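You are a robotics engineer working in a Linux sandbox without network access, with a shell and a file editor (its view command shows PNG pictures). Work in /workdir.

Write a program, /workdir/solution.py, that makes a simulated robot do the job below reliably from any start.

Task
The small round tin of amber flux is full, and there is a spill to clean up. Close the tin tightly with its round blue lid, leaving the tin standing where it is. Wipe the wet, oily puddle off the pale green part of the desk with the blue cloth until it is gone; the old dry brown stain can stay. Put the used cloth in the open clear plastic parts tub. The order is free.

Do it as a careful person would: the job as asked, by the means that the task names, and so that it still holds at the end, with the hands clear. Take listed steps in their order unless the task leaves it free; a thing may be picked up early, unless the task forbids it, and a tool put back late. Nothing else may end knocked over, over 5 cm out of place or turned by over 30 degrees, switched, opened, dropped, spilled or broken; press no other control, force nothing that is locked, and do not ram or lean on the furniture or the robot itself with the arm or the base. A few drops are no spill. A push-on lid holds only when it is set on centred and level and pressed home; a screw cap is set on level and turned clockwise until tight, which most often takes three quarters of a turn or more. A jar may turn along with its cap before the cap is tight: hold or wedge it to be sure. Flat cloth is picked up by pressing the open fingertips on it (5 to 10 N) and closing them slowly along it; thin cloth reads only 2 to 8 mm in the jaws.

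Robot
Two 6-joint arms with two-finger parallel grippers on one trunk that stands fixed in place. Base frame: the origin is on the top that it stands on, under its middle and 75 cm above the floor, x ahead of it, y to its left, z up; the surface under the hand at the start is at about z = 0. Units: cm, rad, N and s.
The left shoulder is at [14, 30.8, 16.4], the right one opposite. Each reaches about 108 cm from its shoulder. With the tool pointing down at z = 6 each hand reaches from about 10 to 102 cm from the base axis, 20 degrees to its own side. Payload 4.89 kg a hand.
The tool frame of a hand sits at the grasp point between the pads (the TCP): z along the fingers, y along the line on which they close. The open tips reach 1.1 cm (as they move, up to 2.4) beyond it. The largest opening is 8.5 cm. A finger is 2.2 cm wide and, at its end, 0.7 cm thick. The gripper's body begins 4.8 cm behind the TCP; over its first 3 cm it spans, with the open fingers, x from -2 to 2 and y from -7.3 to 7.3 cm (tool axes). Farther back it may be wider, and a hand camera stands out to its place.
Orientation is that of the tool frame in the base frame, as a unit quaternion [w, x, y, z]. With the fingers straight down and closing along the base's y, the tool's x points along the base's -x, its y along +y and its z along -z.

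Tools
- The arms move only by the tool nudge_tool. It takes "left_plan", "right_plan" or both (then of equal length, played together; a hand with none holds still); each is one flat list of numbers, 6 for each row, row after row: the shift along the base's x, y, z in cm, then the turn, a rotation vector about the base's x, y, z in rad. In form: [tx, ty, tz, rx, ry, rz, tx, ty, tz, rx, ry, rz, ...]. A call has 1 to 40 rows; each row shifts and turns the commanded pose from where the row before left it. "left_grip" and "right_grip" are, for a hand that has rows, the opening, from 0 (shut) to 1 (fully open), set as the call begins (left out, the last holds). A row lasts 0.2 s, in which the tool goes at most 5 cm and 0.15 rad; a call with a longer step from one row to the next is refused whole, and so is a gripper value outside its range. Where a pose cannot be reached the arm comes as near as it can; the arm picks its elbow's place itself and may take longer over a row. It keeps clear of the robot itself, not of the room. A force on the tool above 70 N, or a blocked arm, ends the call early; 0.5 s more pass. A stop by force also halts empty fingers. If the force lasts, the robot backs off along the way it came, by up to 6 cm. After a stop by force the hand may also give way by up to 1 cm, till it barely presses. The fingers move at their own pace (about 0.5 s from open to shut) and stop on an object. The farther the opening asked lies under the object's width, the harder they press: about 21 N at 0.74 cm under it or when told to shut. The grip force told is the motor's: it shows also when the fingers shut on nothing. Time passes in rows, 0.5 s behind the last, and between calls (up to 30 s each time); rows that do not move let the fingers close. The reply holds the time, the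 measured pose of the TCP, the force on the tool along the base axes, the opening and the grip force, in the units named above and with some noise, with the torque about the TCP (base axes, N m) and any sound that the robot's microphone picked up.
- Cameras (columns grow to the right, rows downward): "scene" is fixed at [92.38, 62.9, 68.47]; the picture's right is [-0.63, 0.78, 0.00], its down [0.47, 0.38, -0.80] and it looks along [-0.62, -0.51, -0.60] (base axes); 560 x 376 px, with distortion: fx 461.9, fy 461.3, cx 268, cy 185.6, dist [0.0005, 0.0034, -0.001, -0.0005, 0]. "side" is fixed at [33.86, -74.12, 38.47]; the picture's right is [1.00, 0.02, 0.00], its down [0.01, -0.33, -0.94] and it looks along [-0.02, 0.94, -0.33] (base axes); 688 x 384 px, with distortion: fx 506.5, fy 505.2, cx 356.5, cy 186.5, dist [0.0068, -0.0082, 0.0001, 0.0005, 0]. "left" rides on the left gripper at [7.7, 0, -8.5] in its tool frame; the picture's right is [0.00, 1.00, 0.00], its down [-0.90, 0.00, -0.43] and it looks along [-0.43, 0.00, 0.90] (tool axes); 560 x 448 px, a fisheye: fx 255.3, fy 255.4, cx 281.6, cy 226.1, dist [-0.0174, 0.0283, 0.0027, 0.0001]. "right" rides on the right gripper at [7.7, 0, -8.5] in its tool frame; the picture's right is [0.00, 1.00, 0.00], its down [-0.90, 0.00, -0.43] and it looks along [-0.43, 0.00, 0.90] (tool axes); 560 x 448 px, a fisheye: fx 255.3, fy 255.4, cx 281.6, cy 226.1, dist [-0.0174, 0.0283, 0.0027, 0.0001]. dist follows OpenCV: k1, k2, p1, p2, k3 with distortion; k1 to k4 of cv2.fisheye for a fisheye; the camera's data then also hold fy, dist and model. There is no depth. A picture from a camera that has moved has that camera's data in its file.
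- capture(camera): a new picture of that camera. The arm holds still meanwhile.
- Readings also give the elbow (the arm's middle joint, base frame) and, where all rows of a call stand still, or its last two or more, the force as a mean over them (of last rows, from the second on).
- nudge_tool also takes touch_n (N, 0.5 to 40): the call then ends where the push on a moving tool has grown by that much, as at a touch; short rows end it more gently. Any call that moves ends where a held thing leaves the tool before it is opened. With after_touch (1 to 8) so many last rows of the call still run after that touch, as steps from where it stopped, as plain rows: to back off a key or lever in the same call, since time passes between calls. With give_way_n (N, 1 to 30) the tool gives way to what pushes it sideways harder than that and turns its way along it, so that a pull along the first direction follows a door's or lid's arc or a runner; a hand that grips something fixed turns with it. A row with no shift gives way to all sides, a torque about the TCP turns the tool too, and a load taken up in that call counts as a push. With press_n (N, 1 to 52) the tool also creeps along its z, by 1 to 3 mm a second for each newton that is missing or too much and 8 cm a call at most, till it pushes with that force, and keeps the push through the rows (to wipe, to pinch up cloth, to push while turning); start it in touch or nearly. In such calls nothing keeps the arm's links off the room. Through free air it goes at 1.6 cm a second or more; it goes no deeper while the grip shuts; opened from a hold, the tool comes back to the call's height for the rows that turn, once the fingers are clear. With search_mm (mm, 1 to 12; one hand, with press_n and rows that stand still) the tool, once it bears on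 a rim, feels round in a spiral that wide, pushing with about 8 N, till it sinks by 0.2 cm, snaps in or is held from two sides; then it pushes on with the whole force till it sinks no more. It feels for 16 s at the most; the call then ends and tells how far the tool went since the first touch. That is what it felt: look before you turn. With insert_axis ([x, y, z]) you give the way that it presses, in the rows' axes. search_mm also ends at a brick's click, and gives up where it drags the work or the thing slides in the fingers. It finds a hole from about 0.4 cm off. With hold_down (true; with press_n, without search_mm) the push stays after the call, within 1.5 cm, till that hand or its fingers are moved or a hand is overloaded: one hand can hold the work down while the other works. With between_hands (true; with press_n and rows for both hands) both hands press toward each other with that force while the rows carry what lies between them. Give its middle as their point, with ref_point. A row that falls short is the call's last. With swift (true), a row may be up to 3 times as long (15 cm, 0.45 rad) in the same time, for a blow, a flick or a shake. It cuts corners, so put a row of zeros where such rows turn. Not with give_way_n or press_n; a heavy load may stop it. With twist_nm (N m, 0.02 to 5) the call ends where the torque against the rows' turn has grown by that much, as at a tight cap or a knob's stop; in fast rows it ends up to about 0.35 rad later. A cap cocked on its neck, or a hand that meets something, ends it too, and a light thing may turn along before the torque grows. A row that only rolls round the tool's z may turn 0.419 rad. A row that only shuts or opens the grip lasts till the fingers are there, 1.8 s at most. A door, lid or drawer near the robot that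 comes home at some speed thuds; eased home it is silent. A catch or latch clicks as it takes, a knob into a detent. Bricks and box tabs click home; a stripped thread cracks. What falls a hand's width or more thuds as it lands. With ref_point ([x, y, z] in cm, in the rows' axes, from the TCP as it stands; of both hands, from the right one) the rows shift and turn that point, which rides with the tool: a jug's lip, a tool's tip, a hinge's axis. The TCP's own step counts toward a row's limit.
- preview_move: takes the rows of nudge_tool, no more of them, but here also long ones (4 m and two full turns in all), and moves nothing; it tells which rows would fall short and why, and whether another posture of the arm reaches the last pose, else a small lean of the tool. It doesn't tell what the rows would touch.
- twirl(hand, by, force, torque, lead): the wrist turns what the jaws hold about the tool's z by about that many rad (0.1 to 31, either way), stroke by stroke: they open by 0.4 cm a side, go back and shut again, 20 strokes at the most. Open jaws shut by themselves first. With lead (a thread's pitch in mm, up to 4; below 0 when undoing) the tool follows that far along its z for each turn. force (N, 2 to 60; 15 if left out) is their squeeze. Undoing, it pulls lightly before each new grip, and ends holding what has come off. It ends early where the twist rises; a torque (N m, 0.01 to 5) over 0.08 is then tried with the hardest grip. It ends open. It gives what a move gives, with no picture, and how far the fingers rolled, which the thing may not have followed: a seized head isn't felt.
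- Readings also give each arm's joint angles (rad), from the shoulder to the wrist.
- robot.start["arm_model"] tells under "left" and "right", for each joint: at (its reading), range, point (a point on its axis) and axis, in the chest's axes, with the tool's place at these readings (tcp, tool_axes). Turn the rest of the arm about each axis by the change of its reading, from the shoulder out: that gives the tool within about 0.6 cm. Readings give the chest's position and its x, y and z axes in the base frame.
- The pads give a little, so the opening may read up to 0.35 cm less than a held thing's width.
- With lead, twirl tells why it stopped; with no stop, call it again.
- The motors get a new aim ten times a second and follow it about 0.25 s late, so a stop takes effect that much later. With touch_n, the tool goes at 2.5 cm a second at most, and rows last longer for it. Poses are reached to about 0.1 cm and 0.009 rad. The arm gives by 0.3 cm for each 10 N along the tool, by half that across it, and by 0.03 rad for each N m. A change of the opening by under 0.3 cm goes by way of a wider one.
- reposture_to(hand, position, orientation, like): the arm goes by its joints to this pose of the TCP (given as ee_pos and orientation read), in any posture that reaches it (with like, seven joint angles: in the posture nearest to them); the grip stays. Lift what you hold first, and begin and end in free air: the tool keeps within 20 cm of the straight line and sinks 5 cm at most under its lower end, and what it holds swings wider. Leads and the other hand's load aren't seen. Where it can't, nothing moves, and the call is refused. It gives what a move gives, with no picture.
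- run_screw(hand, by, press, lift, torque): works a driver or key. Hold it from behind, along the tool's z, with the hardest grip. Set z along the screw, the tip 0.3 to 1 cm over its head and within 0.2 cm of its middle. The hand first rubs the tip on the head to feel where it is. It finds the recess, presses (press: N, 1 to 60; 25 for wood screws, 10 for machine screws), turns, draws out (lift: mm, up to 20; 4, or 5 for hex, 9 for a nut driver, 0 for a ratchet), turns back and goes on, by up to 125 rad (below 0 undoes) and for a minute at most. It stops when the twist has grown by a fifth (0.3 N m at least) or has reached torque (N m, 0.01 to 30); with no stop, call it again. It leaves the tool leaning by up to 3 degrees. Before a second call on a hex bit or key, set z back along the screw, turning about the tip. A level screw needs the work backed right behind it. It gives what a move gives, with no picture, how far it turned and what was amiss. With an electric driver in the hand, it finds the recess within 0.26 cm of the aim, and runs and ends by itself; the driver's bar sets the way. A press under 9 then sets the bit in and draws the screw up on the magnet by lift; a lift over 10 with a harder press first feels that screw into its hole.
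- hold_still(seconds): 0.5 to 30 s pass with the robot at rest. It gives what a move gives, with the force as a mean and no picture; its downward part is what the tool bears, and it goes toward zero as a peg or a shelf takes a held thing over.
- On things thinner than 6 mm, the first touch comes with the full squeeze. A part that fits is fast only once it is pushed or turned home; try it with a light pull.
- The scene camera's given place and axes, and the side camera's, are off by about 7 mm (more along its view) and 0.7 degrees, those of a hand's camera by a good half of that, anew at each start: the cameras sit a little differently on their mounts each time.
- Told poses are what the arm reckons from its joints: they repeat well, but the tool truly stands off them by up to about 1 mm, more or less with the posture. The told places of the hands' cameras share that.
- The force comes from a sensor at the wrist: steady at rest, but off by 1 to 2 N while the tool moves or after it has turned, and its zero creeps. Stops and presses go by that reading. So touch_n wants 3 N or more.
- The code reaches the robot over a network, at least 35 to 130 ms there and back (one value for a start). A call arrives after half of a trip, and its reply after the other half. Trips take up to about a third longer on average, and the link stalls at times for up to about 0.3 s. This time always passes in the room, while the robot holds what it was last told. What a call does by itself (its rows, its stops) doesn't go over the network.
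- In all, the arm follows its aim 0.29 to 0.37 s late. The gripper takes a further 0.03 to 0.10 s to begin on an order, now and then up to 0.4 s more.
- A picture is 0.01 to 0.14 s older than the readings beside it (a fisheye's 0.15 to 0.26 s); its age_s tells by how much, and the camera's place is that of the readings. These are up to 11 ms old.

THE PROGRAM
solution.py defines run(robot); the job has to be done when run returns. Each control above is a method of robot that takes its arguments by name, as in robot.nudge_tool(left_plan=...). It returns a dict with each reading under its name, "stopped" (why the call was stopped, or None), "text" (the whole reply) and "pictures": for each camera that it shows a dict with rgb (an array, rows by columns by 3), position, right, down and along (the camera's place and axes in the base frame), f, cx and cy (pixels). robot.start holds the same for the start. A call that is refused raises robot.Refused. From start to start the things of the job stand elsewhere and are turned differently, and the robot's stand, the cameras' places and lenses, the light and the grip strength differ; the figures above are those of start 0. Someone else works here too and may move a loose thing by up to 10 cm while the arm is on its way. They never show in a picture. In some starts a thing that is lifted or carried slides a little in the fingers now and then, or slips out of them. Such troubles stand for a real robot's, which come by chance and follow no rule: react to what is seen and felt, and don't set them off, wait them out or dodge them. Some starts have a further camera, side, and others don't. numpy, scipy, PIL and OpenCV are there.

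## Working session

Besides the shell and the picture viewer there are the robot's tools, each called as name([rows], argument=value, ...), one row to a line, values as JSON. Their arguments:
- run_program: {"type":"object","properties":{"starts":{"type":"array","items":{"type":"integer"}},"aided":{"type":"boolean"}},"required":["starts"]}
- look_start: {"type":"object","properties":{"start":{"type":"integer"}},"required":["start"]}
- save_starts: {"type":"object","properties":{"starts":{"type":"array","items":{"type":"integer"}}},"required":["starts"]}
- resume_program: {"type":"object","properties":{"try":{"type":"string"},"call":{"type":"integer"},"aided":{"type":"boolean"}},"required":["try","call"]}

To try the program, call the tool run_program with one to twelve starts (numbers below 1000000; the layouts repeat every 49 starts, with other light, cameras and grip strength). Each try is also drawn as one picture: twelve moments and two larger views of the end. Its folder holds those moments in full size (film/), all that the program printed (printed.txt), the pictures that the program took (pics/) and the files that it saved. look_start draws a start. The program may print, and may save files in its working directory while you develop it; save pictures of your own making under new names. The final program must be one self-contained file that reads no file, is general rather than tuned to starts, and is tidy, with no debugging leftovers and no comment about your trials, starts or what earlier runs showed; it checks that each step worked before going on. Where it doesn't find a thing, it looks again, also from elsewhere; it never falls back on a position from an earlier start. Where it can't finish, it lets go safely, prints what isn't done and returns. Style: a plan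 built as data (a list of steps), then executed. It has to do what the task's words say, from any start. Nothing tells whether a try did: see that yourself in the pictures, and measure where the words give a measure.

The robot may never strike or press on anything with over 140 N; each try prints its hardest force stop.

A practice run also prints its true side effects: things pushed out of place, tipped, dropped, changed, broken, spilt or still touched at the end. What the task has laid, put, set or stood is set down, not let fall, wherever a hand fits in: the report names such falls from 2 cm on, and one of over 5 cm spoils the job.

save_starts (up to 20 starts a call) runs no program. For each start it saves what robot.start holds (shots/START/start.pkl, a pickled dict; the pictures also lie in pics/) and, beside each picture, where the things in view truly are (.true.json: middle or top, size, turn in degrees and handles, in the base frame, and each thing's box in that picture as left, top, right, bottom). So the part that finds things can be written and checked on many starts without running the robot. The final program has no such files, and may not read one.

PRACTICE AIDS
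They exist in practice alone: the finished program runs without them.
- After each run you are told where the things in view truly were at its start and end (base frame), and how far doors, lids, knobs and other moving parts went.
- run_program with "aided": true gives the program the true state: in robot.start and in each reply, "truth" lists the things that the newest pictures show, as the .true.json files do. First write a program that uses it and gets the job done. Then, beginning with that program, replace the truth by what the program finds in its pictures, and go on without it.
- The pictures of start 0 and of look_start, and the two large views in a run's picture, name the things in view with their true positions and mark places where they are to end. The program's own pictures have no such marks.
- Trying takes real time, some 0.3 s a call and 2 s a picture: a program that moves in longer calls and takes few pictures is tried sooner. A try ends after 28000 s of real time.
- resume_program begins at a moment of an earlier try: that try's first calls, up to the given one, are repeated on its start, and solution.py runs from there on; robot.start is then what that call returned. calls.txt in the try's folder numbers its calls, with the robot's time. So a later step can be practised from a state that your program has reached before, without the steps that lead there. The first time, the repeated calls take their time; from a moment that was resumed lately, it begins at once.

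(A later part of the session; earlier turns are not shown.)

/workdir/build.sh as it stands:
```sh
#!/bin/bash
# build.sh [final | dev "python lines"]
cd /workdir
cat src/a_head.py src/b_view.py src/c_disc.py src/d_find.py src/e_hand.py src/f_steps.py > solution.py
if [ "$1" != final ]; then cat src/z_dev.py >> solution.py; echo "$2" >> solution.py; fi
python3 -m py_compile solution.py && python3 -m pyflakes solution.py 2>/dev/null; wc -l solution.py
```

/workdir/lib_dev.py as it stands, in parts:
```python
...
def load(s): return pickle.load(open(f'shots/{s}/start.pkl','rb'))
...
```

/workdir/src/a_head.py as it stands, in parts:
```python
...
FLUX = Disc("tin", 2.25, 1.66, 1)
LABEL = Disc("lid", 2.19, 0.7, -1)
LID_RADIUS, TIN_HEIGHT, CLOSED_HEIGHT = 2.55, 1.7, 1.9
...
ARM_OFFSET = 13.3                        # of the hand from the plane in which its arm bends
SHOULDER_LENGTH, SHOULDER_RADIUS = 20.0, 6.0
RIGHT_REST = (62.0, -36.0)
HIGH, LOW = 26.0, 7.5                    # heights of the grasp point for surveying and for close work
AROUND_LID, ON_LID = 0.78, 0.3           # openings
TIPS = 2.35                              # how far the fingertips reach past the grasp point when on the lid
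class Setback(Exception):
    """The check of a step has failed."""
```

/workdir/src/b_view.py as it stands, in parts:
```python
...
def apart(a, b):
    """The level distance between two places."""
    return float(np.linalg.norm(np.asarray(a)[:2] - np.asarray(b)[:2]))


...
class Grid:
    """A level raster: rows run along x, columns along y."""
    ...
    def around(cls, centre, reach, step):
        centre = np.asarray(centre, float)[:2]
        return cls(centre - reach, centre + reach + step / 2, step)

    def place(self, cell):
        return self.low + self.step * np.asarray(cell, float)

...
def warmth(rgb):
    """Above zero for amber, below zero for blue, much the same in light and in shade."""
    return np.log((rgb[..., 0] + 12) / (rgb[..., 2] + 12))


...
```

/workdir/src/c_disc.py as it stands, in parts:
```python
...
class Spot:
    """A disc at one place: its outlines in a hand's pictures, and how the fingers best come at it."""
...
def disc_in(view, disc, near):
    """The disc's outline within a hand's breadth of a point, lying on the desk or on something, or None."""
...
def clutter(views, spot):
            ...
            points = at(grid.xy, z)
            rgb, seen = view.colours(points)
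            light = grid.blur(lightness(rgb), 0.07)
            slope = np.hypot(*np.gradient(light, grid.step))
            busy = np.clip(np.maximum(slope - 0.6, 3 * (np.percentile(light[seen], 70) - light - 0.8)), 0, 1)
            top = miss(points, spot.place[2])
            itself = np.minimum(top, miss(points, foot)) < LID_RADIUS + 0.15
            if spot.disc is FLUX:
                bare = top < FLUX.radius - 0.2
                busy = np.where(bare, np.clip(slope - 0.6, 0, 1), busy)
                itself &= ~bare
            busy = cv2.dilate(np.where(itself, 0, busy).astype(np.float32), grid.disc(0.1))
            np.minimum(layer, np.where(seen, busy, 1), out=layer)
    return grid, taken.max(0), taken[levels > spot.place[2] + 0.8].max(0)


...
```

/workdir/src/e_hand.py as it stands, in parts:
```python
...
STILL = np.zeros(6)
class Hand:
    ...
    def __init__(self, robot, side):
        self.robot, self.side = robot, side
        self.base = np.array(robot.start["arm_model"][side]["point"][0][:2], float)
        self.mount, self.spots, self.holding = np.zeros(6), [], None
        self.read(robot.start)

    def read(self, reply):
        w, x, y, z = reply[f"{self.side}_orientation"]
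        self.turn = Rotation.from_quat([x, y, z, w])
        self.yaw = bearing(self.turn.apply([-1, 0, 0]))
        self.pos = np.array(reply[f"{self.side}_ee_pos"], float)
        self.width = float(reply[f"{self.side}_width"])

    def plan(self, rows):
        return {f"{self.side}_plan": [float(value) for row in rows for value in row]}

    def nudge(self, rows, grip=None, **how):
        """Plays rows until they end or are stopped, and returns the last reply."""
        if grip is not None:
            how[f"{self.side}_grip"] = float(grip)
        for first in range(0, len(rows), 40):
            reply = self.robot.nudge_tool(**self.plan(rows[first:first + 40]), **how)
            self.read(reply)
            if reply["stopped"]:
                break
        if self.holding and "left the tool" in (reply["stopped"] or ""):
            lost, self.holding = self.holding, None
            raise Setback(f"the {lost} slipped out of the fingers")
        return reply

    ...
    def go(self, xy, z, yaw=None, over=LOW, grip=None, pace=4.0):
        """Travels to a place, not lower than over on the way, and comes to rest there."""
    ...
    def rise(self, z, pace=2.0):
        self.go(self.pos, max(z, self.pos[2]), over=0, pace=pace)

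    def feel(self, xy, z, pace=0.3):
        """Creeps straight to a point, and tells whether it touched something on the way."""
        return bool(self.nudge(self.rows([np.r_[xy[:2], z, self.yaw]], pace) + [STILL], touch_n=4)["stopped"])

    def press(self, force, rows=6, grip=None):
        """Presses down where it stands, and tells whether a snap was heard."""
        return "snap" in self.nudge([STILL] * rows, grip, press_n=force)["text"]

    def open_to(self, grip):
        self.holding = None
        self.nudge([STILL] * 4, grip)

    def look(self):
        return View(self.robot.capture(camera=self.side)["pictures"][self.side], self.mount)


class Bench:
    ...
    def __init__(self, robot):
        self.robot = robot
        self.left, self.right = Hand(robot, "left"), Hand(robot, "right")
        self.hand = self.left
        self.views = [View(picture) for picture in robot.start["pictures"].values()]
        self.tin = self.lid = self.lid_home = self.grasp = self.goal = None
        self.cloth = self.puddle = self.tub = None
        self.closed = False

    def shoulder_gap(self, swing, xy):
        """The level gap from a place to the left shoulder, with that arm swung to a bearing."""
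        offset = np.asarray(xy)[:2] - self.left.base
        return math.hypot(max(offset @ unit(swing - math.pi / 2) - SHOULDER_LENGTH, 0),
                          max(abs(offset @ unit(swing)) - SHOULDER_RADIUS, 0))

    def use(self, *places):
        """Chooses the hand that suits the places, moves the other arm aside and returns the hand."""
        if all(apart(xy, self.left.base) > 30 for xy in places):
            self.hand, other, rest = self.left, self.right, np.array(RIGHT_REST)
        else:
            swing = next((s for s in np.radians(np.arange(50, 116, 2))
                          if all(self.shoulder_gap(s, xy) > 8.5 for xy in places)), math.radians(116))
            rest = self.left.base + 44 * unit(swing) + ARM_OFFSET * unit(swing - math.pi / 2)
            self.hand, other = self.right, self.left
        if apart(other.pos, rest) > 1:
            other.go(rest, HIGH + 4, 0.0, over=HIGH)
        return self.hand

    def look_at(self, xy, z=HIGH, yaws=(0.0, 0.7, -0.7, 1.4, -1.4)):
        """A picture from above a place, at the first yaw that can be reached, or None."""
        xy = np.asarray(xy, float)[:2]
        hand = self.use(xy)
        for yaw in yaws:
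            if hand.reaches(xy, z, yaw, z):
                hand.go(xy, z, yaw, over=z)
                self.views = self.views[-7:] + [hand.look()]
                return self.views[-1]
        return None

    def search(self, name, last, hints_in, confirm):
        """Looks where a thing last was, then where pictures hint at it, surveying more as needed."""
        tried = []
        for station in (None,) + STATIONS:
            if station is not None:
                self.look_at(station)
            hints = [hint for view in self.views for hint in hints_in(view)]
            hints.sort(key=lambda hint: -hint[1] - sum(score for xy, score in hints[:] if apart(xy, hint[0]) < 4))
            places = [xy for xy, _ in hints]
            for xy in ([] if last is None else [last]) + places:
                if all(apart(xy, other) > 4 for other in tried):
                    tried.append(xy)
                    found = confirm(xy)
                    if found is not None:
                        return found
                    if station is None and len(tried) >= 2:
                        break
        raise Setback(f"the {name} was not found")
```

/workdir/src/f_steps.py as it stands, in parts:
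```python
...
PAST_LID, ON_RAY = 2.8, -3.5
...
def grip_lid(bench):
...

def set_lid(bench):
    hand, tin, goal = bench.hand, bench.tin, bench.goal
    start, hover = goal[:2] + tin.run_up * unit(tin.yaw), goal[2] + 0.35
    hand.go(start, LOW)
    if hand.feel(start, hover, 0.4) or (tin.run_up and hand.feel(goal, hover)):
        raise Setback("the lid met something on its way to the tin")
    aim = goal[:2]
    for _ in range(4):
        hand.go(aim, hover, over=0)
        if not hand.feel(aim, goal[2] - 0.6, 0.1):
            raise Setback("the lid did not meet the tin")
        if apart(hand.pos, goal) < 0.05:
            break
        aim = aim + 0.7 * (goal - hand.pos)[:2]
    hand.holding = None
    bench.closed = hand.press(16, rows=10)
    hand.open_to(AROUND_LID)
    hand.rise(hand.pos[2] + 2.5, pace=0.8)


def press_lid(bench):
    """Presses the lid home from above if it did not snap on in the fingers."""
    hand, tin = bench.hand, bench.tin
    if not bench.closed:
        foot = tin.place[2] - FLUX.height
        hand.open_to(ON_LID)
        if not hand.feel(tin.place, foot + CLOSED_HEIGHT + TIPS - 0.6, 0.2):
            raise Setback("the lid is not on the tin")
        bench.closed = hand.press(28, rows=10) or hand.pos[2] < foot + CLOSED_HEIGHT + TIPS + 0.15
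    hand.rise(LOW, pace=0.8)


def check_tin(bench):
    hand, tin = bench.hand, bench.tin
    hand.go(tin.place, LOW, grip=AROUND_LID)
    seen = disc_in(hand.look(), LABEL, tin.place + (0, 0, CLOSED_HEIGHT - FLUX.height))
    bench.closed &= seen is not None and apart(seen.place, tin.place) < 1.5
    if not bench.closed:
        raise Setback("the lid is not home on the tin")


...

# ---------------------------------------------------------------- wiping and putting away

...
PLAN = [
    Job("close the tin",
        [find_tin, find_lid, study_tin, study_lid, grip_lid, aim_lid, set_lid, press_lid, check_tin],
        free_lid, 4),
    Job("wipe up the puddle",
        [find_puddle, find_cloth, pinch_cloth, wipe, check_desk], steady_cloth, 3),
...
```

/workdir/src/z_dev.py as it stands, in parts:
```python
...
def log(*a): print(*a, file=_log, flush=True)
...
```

resume_program(try="011_start26", call=55, aided=true)

```text
start 26: the program ran to its end; ended at 127 s after 21 calls; force stops 0; side effects: none; picture: runs/013_start26/film.png
truly, at the start (base frame, cm): flux tin middle [19.9, 4.6, 0.9], turned 104.0 degrees; microfibre cloth middle [50.7, 45.2, 0.3], its own corners [[61.8, 35.2, 0.3], [61.0, 55.6, 0.3], [40.4, 54.8, 0.3], [41.2, 34.4, 0.4]], 100% lying open; clear parts tub top [46.8, -13.9, 1.6], turned 125.0 degrees; spare slide switch middle [52.8, -10.2, 2.0], turned 33.0 degrees; precision screwdriver middle [55.8, -9.4, 0.9], turned 61.0 degrees; black plastic cap middle [61.7, -3.7, 0.9], turned 45.0 degrees; clear parts tub middle [46.9, -13.8, 4.1], turned 125.0 degrees; pink pull tab middle [45.3, -9.8, 1.8], turned -144.0 degrees; black pen middle [50.7, 4.0, 0.8], turned 55.0 degrees; white power bank middle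 [57.9, 6.5, 1.3], turned 34.0 degrees; pink plastic hook middle [46.4, -3.8, 0.7], turned -120.0 degrees; patterned trimmer body middle [46.6, -14.1, 2.7], turned -169.0 degrees; cell charger plug middle [27.5, 52.7, 5.6], turned 0.0 degrees; trimmer cover middle [59.4, -17.6, 1.0], turned 57.0 degrees; trimmer power button middle [57.9, -20.1, 1.0], slid to -0.0 (shut 0.0, open 0.1); soldering iron button middle [35.4, -1.8, 4.4], slid to -0.0 (shut 0.0, open 0.1)
truly, at the end (base frame, cm): flux tin middle [20.0, 4.5, 0.9], turned 103.0 degrees; microfibre cloth middle [50.7, 45.2, 0.3], its own corners [[61.8, 35.2, 0.3], [61.0, 55.6, 0.3], [40.4, 54.8, 0.3], [41.2, 34.4, 0.4]], 100% lying open; clear parts tub top [46.8, -13.9, 1.6], turned 125.0 degrees; flux tin lid middle [20.0, 4.5, 1.6], turned 72.0 degrees; brass wool pot middle [28.4, 3.2, 1.6], turned 90.0 degrees; battery cell middle [25.5, 12.0, 0.9], turned 180.0 degrees; flux brush middle [21.8, -5.3, 0.4], turned -92.0 degrees; battery cell middle [25.5, 16.2, 0.9], turned 180.0 degrees; spare cell tray middle [25.5, 16.0, 0.5], turned 90.0 degrees; soldering iron button middle [35.4, -1.8, 4.4], slid to -0.0 (shut 0.0, open 0.1); cordless soldering iron middle [35.4, 0.0, 3.4], turned 90.0 degrees; battery cell middle [25.5, 20.4, 0.9], turned 180.0 degrees; soldering iron stand middle [35.4, -2.8, 2.0], turned 90.0 degrees; computer mouse middle [28.5, -15.0, 2.2], turned 174.0 degrees; stubby screwdriver middle [21.8, -21.0, 1.7], turned 95.0 degrees; vise wing screw middle [51.5, -36.5, 4.2], turned to -0.0 degrees (shut 5160.0, open -2160.0)
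truly, parts that move: trimmer power button slides from 0 (shut) to 1 (open) mm: -0 at the start, -0 to -0 on the way, -0 at the end; soldering iron button slides from 0 (shut) to 1 (open) mm: -0 at the start, -0 to -0 on the way, -0 at the end; vise wing screw turns from 5160 (shut) to -2160 (open) degrees: -0 at the start, -0 to -0 on the way, -0 at the end; vise jaw slides from -9 (shut) to 22 (open) mm: -0 at the start, -0 to -0 on the way, -0 at the end; brass motor cam turns from 0 (shut) to 360 (open) degrees: -0 at the start, -0 to -0 on the way, -0 at the end; cell charger spring contact slides from -1 (shut) to 2 (open) mm: -0.6 at the start, -0.6 to -0.6 on the way, -0.6 at the end; curved tweezers leg turns from 0 (shut) to 3 (open) degrees: -0 at the start, -0 to -0 on the way, -0 at the end
['stopped', 'text', 'clock', 'left_ee_pos', 'left_orientation', 'left_wrist_force', 'left_torque', 'left_width', 'left_grasp_force', 'left_joint angles', 'left_elbow', 'right_ee_pos', 'right_orientation', 'right_wrist_force', 'right_torque', 'right_width', 'right_grasp_force', 'right_joint angles', 'right_elbow', "left joints allow a turn about the tool's z of", 'chest position', 'chest axes', 'stopped in row 7 (left hand)', 'truth', 'pictures', 'arm_model']
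```

```bash
cd /workdir; cat runs/013*/log.txt | cut -c1-150
```

```text
      TRUE flux tin [19.9, 4.6, 0.9] 0
      TRUE microfibre cloth [50.7, 45.2, 0.3] [[61.8, 35.2, 0.3], [61.0, 55.6, 0.3], [40.4, 54.8, 0.3], [41.2, 34.4, 0.4]] 0.4
      TRUE flux tin lid [19.9, 4.6, 2.0] 0
      TRUE cordless soldering iron [35.4, 0.0, 3.4] 0
1 88.3 l 6 {'press_n': 3} [20.14, 4.58, 3.86] F [0.1, 0.5, 3.3] w 5.12 20.7  
2 90.3 l 6 {'press_n': 3} [20.15, 4.58, 3.86] F [0.3, 0.0, 3.1] w 5.12 21.2  
3 92.3 l 6 {'press_n': 5} [20.15, 4.59, 3.79] F [-0.2, -0.1, 3.2] w 5.12 20.7  
      TRUE flux tin lid [19.9, 4.6, 1.9] 3
4 94.3 l 6 {'press_n': 5} [20.14, 4.57, 3.65] F [-0.2, 0.6, 4.2] w 5.12 20.3  
      TRUE flux tin lid [19.9, 4.6, 1.8] 5
5 96.3 l 6 {'press_n': 7} [20.14, 4.56, 3.62] F [-0.5, 1.0, 5.2] w 5.12 20.4  
      TRUE flux tin [19.9, 4.6, 0.8] 0
      TRUE flux tin lid [19.9, 4.6, 1.8] 4
6 98.5 l 4 {'left_grip': 0.78} [20.14, 4.56, 3.61] F [0.2, 0.5, 0.9] w 6.65 0.0  
      TRUE flux tin [19.9, 4.6, 0.9] 0
      TRUE flux tin lid [19.9, 4.6, 1.8] 3
7 100.1 l 4 {'left_grip': 0.78} [20.14, 4.56, 3.62] F [0.2, 0.3, 0.5] w 6.65 0.0  
8 102.7 l 9  [20.09, 4.63, 5.26] F [0.6, 0.2, 0.3] w 6.65 0.0  
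9 104.7 l 4 {'left_grip': 0.3} [20.09, 4.63, 5.25] F [0.5, 0.2, 0.3] w 2.6 0.0  
10 106.8 l 10 {'touch_n': 4} [20.1, 4.59, 4.51] F [-0.3, -0.2, 0.5] w 2.65 0.1 stopped in row 8 (left hand): the force on the tool changed by as much 
      TRUE flux tin lid [19.9, 4.6, 1.7] 1
11 109.0 l 6 {'press_n': 5} [20.1, 4.58, 4.39] F [-0.6, 0.5, 3.9] w 2.65 0.0  
      TRUE flux tin lid [19.9, 4.6, 1.7] 0
12 110.9 l 6 {'press_n': 8} [20.12, 4.55, 4.36] F [-1.5, 1.3, 9.0] w 2.65 0.5  
      TRUE flux tin [19.9, 4.6, 0.8] 0
      TRUE flux tin lid [19.9, 4.6, 1.6] 0
13 113.0 l 6 {'press_n': 11} [20.14, 4.52, 4.35] F [-2.2, 0.5, 11.6] w 2.6 0.2  
      TRUE flux tin [20.0, 4.6, 0.8] 0
      TRUE flux tin lid [20.0, 4.6, 1.6] 0
14 115.0 l 6 {'press_n': 14} [20.16, 4.54, 4.27] F [-1.3, 0.2, 12.0] w 2.6 0.1  ['heard: snap']
      TRUE flux tin lid [20.0, 4.6, 1.5] 0
15 117.0 l 6 {'press_n': 18} [20.18, 4.51, 4.25] F [-2.0, 0.7, 17.1] w 2.65 1.1  
16 119.0 l 6 {'press_n': 24} [20.21, 4.49, 4.18] F [-2.7, 1.3, 24.6] w 2.75 2.5  
      TRUE flux tin [20.0, 4.5, 0.8] 0
      TRUE flux tin lid [20.0, 4.5, 1.5] 0
17 120.9 l 6 {'press_n': 30} [20.23, 4.47, 4.16] F [-1.9, 1.9, 29.5] w 2.8 4.2  
      TRUE flux tin [20.1, 4.5, 0.8] 0
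      TRUE flux tin lid [20.1, 4.5, 1.5] 0
18 123.0 l 6 {'press_n': 45} [20.27, 4.39, 4.13] F [-4.0, 3.7, 44.8] w 3.08 8.5  
19 124.7 l 8  [20.11, 4.58, 5.44] F [-0.3, -0.4, 0.7] w 2.55 0.0 stopped in row 6 (left hand): the held thing left the tool; the comman 
      TRUE flux tin [20.0, 4.5, 0.9] 0
      TRUE flux tin lid [20.0, 4.5, 1.6] 0
20 127.1 l 8  [20.21, 4.45, 7.47] F [-0.5, 0.3, -0.3] w 2.55 0.0  
21 capture left pic 1
```

```bash
cd /workdir; cat lib_dev.py | head -40; cat > /tmp/sw.py <<'EOF'
import sys; sys.path.insert(0,'/workdir')
import numpy as np, math, json, glob
base=np.array([6,42.])
def unit(a): return np.array([math.cos(a),math.sin(a)])
def gap(s,xy):
    o=np.array(xy)-base
    return math.hypot(max(o@unit(s-math.pi/2)-20,0),max(abs(o@unit(s))-6,0))
for s in range(30):
    T={}
    for f in glob.glob(f'/workdir/shots/{s}/pics/*.true.json'):
        d=json.load(open(f))
        for t in (d if isinstance(d,list) else d.get('things',[])):
            if 'centre' in t: T[t['name']]=t['centre']
    tin=T.get('flux tin'); cl=T.get('microfibre cloth')
    if tin is None: print(s,'hidden', cl); continue
    d=np.linalg.norm(np.array(tin[:2])-base)
    sw=next((a for a in range(50,140,2) if gap(math.radians(a),tin[:2])>8.5),None)
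    print(s,tin[:2],'shift',(round(cl[0]-45.7),round(cl[1]-45.2)),'d',round(d,1), ('swing',sw) if d<30 else '', 'puddle dist', round(math.hypot(tin[0]-cl[0]+1.8,tin[1]-cl[1]+19.7),1))
EOF
python3 /tmp/sw.py
```

```text
import pickle, json, glob, numpy as np, cv2, os
def load(s): return pickle.load(open(f'shots/{s}/start.pkl','rb'))
def truth(s):
    d={}
    for f in sorted(glob.glob(f'shots/{s}/pics/*.true.json')):
        for t in json.load(open(f))['things']:
            n=t['name']
            if 'top' in t and 'centre' not in t: n+=' goal'
            d.setdefault(n,t)
    return d
def sheet(ims,cols,name):
    h=max(i.shape[0] for i in ims); w=max(i.shape[1] for i in ims)
    rows=(len(ims)+cols-1)//cols
    o=np.zeros((rows*h,cols*w,3),np.uint8)
    for k,i in enumerate(ims):
        if i.ndim==2: i=np.dstack([i]*3)
        o[k//cols*h:k//cols*h+i.shape[0],k%cols*w:k%cols*w+i.shape[1]]=i
    cv2.imwrite(name,o[...,::-1])
0 [31.1, 9.6] shift (0, 0) d 41.0  puddle dist 20.4
1 [33.5, 8.0] shift (0, -5) d 43.7  puddle dist 16.3
2 [31.9, 10.4] shift (0, 0) d 40.9  puddle dist 19.3
3 [56.1, 12.7] shift (0, -5) d 58.0  puddle dist 14.5
4 [19.9, 27.2] shift (5, 0) d 20.3 ('swing', 90) puddle dist 29.0
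5 [35.9, 15.1] shift (5, 0) d 40.2  puddle dist 16.6
6 [34.5, 22.0] shift (5, 5) d 34.8  puddle dist 16.7
7 [54.2, 19.2] shift (0, -5) d 53.3  puddle dist 10.4
8 [32.1, 9.1] shift (5, -5) d 42.0  puddle dist 20.3
9 [32.6, 13.3] shift (0, 0) d 39.1  puddle dist 16.6
10 [31.1, 15.8] shift (0, 0) d 36.3  puddle dist 16.1
11 [34.7, 22.7] shift (5, 5) d 34.6  puddle dist 16.2
12 [18.6, 21.0] shift (0, -5) d 24.5 ('swing', 68) puddle dist 25.3
13 [33.1, 13.0] shift (0, 0) d 39.7  puddle dist 16.5
14 [37.8, 16.1] shift (5, 5) d 41.0  puddle dist 18.2
15 [29.0, 15.3] shift (0, 0) d 35.2  puddle dist 18.1
16 [35.6, 18.4] shift (0, 0) d 37.9  puddle dist 10.9
17 [57.5, 15.2] shift (0, 0) d 58.1  puddle dist 17.1
18 [34.7, 17.6] shift (0, 0) d 37.7  puddle dist 12.1
19 [55.8, 28.9] shift (0, 5) d 51.5  puddle dist 12.0
20 [30.2, 12.9] shift (0, 0) d 37.8  puddle dist 18.6
21 [35.2, 22.9] shift (0, -5) d 34.9  puddle dist 9.0
22 [18.6, 27.0] shift (5, 0) d 19.6 ('swing', 88) puddle dist 30.3
23 [54.3, 18.0] shift (0, 0) d 53.9  puddle dist 12.8
24 [37.7, 14.6] shift (0, 0) d 41.9  puddle dist 12.5
25 [19.9, 20.8] shift (5, -5) d 25.4 ('swing', 70) puddle dist 29.0
26 [19.9, 4.6] shift (5, 0) d 39.9  puddle dist 35.7
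27 [51.5, 16.7] shift (0, 0) d 52.1  puddle dist 11.6
28 [32.0, 14.3] shift (0, 0) d 38.0  puddle dist 16.3
29 [14.8, 27.0] shift (0, 0) d 17.4 ('swing', 88) puddle dist 29.1
```

```bash
cd /workdir; python3 - <<'EOF'
import re
def sub(path, old, new):
    s = open(path).read()
    assert s.count(old) == 1, (path, old, s.count(old))
    open(path, 'w').write(s.replace(old, new))

sub('src/a_head.py', "RIGHT_REST = (62.0, -36.0)\n", "RIGHT_REST, LEFT_STRETCH = (62.0, -36.0), 66.0  # where the idle hands wait\n")

sub('src/c_disc.py', "bare = top < FLUX.radius - 0.2", "bare = top < FLUX.radius - 0.35")
sub('src/c_disc.py', "busy = np.where(bare, np.clip(slope - 0.6, 0, 1), busy)", "busy = np.where(bare, np.clip(slope - 0.9, 0, 1), busy)")

e = 'src/e_hand.py'
sub(e, "        self.mount, self.spots, self.holding = np.zeros(6), [], None\n",
       "        self.mount, self.spots = np.zeros(6), []\n        self.holding, self.heard_snap = None, False\n")
sub(e, "            self.read(reply)\n            if reply[\"stopped\"]:",
       "            self.read(reply)\n            self.heard_snap |= \"snap\" in reply[\"text\"]\n            if reply[\"stopped\"]:")
sub(e, '''        """Presses down where it stands, and tells whether a snap was heard."""
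        return "snap" in self.nudge([STILL] * rows, grip, press_n=force)["text"]
''', '''        self.nudge([STILL] * rows, grip, press_n=force)
''')
sub(e, "how[f\"{self.side}_grip\"] = float(grip)", "how[f\"{self.side}_grip\"] = float(min(grip, 1))")
sub(e, "        self.hand = self.left\n", "        self.hand, self.swing = self.left, 0.0\n")
sub(e, "        self.closed = False\n", "")
s = open(e).read()
a, b = s.index("    def use(self"), s.index("    def look_at(self")
s = s[:a] + '''    def use(self, *places):
        """Chooses the hand that suits the places, moves the other arm aside and returns the hand."""
        if self.hand.holding:
            return self.hand
        cramped = any(apart(xy, self.left.base) < 30 for xy in places)
        if cramped or (self.hand is self.right and all(xy[1] < 24 for xy in places)):
            needed = next((swing for swing in np.radians(np.arange(50, 116, 2))
                           if all(self.shoulder_gap(swing, xy) > 8.5 for xy in places)), math.radians(116))
            self.swing = max(self.swing, needed)
            rest = self.left.base + LEFT_STRETCH * unit(self.swing) + ARM_OFFSET * unit(self.swing - math.pi / 2)
            self.hand, idle = self.right, self.left
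        else:
            self.hand, idle, rest, self.swing = self.left, self.right, np.array(RIGHT_REST), 0.0
        if apart(idle.pos, rest) > 1:
            idle.go(rest, HIGH + 4, 0.0, over=HIGH)
        return self.hand

''' + s[b:]
open(e, 'w').write(s)
sub(e, '''            hints.sort(key=lambda hint: -hint[1] - sum(score for xy, score in hints[:] if apart(xy, hint[0]) < 4))
            places = [xy for xy, _ in hints]
''', '''            support = [own + sum(score for other, score in hints if apart(other, xy) < 4) for xy, own in hints]
            places = [hints[i][0] for i in np.argsort(support)[::-1]]
''')

f = 'src/f_steps.py'
s = open(f).read()
a, b = s.index("def set_lid(bench)"), s.index("# ---------------------------------------------------------------- wiping")
s = s[:a] + '''def set_lid(bench):
    """Lowers the lid onto the tin, pushes it lightly over the rim and lets go."""
    hand, tin, goal = bench.hand, bench.tin, bench.goal
    start, hover = goal[:2] + tin.run_up * unit(tin.yaw), goal[2] + 0.35
    hand.go(start, LOW)
    if hand.feel(start, hover, 0.4) or hand.feel(goal, hover):
        raise Setback("the lid met something on its way to the tin")
    if not hand.feel(goal, goal[2] - 0.6, 0.1):
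        raise Setback("the lid did not meet the tin")
    hand.holding, hand.heard_snap = None, False
    hand.press(7, rows=12)
    hand.open_to(AROUND_LID)
    hand.rise(hand.pos[2] + 2.0, pace=0.8)


def press_lid(bench):
    """Presses the lid home with the fingertips; its height and its snap tell whether it went."""
    hand, tin = bench.hand, bench.tin
    home = tin.place[2] - FLUX.height + CLOSED_HEIGHT + TIPS
    hand.open_to(ON_LID)
    if not hand.feel(tin.place, home - 0.6, 0.2):
        raise Setback("the lid is not on the tin")
    hand.press(28, rows=12)
    proud = hand.pos[2] - home
    hand.rise(LOW, pace=0.8)
    if proud > (0.3 if hand.heard_snap else 0.05):
        raise Setback("the lid did not go home")


def lid_on_tin(bench, height):
    """The lid's outline, if the lid lies on the tin with its top at about this height."""
    hand, tin = bench.hand, bench.tin
    hand.go(tin.place, LOW, tin.yaw, grip=AROUND_LID)
    seen = disc_in(hand.look(), LABEL, tin.place + (0, 0, height - FLUX.height))
    return seen if seen and apart(seen.place, tin.place) < 2.4 else None


def check_tin(bench):
    if lid_on_tin(bench, CLOSED_HEIGHT) is None:
        raise Setback("the lid is not seen on the tin")


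def lay_lid_down(bench):
    hand, home = bench.hand, bench.lid_home
    hand.go(home.place, LOW, home.yaw, pace=2.5)
    hand.feel(home.place, home.place[2] + 0.6, 0.4)
    hand.open_to(AROUND_LID)
    hand.rise(LOW)
    bench.lid = home


def take_lid_off(bench, place):
    """Takes up a lid that lies loose on the tin, and tells whether the tin stayed behind."""
    hand, tin = bench.hand, bench.tin
    bench.lid = Spot(LABEL, place)
    bench.lid.yaw = tin.yaw
    grip_lid(bench)
    seat = hand.pos
    for ahead in (0, PAST_LID):
        hand.feel(seat[:2] + ahead * unit(tin.yaw), seat[2] + 0.7)
    rgb, _ = hand.look().plan(Grid.around(tin.place, 2, 0.2), tin.place[2])
    parted = (warmth(rgb) > 0.5).mean() > 0.15
    hand.feel(seat[:2] + (tin.run_up if parted else 0) * unit(tin.yaw), seat[2] + 0.7)
    if not parted:
        hand.feel(seat, seat[2] - 0.3, 0.1)
        hand.open_to(AROUND_LID)
    hand.rise(LOW, pace=1.0)
    return parted


def free_lid(bench):
    """Leaves the lid lying on the desk and the hand empty."""
    hand = bench.hand
    if not hand.holding:
        hand.open_to(max(AROUND_LID, hand.width / 8.5))
        hand.rise(LOW)
        seen = bench.tin and bench.tin.outlines and lid_on_tin(bench, TIN_HEIGHT + LABEL.height)
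        if seen and not take_lid_off(bench, seen.place):
            raise Setback("the lid sticks on the tin")
    if hand.holding:
        lay_lid_down(bench)


''' + s[b:]
open(f, 'w').write(s)
sub(f, "        free_lid, 4),", "        free_lid, 6),")
EOF
cat >> src/z_dev.py <<'EOF'
_set_lid = set_lid
def _sl(bench):
    log('    GOAL', bench.goal, 'tin', bench.tin.place, 'yaw', round(bench.tin.yaw, 2), bench.tin.run_up); _set_lid(bench)
_sl.__name__ = 'set_lid'
PLAN[0].steps[PLAN[0].steps.index(set_lid)] = _sl
EOF
./build.sh dev "_ONLY=[0]"
```

```text
1010 solution.py
```

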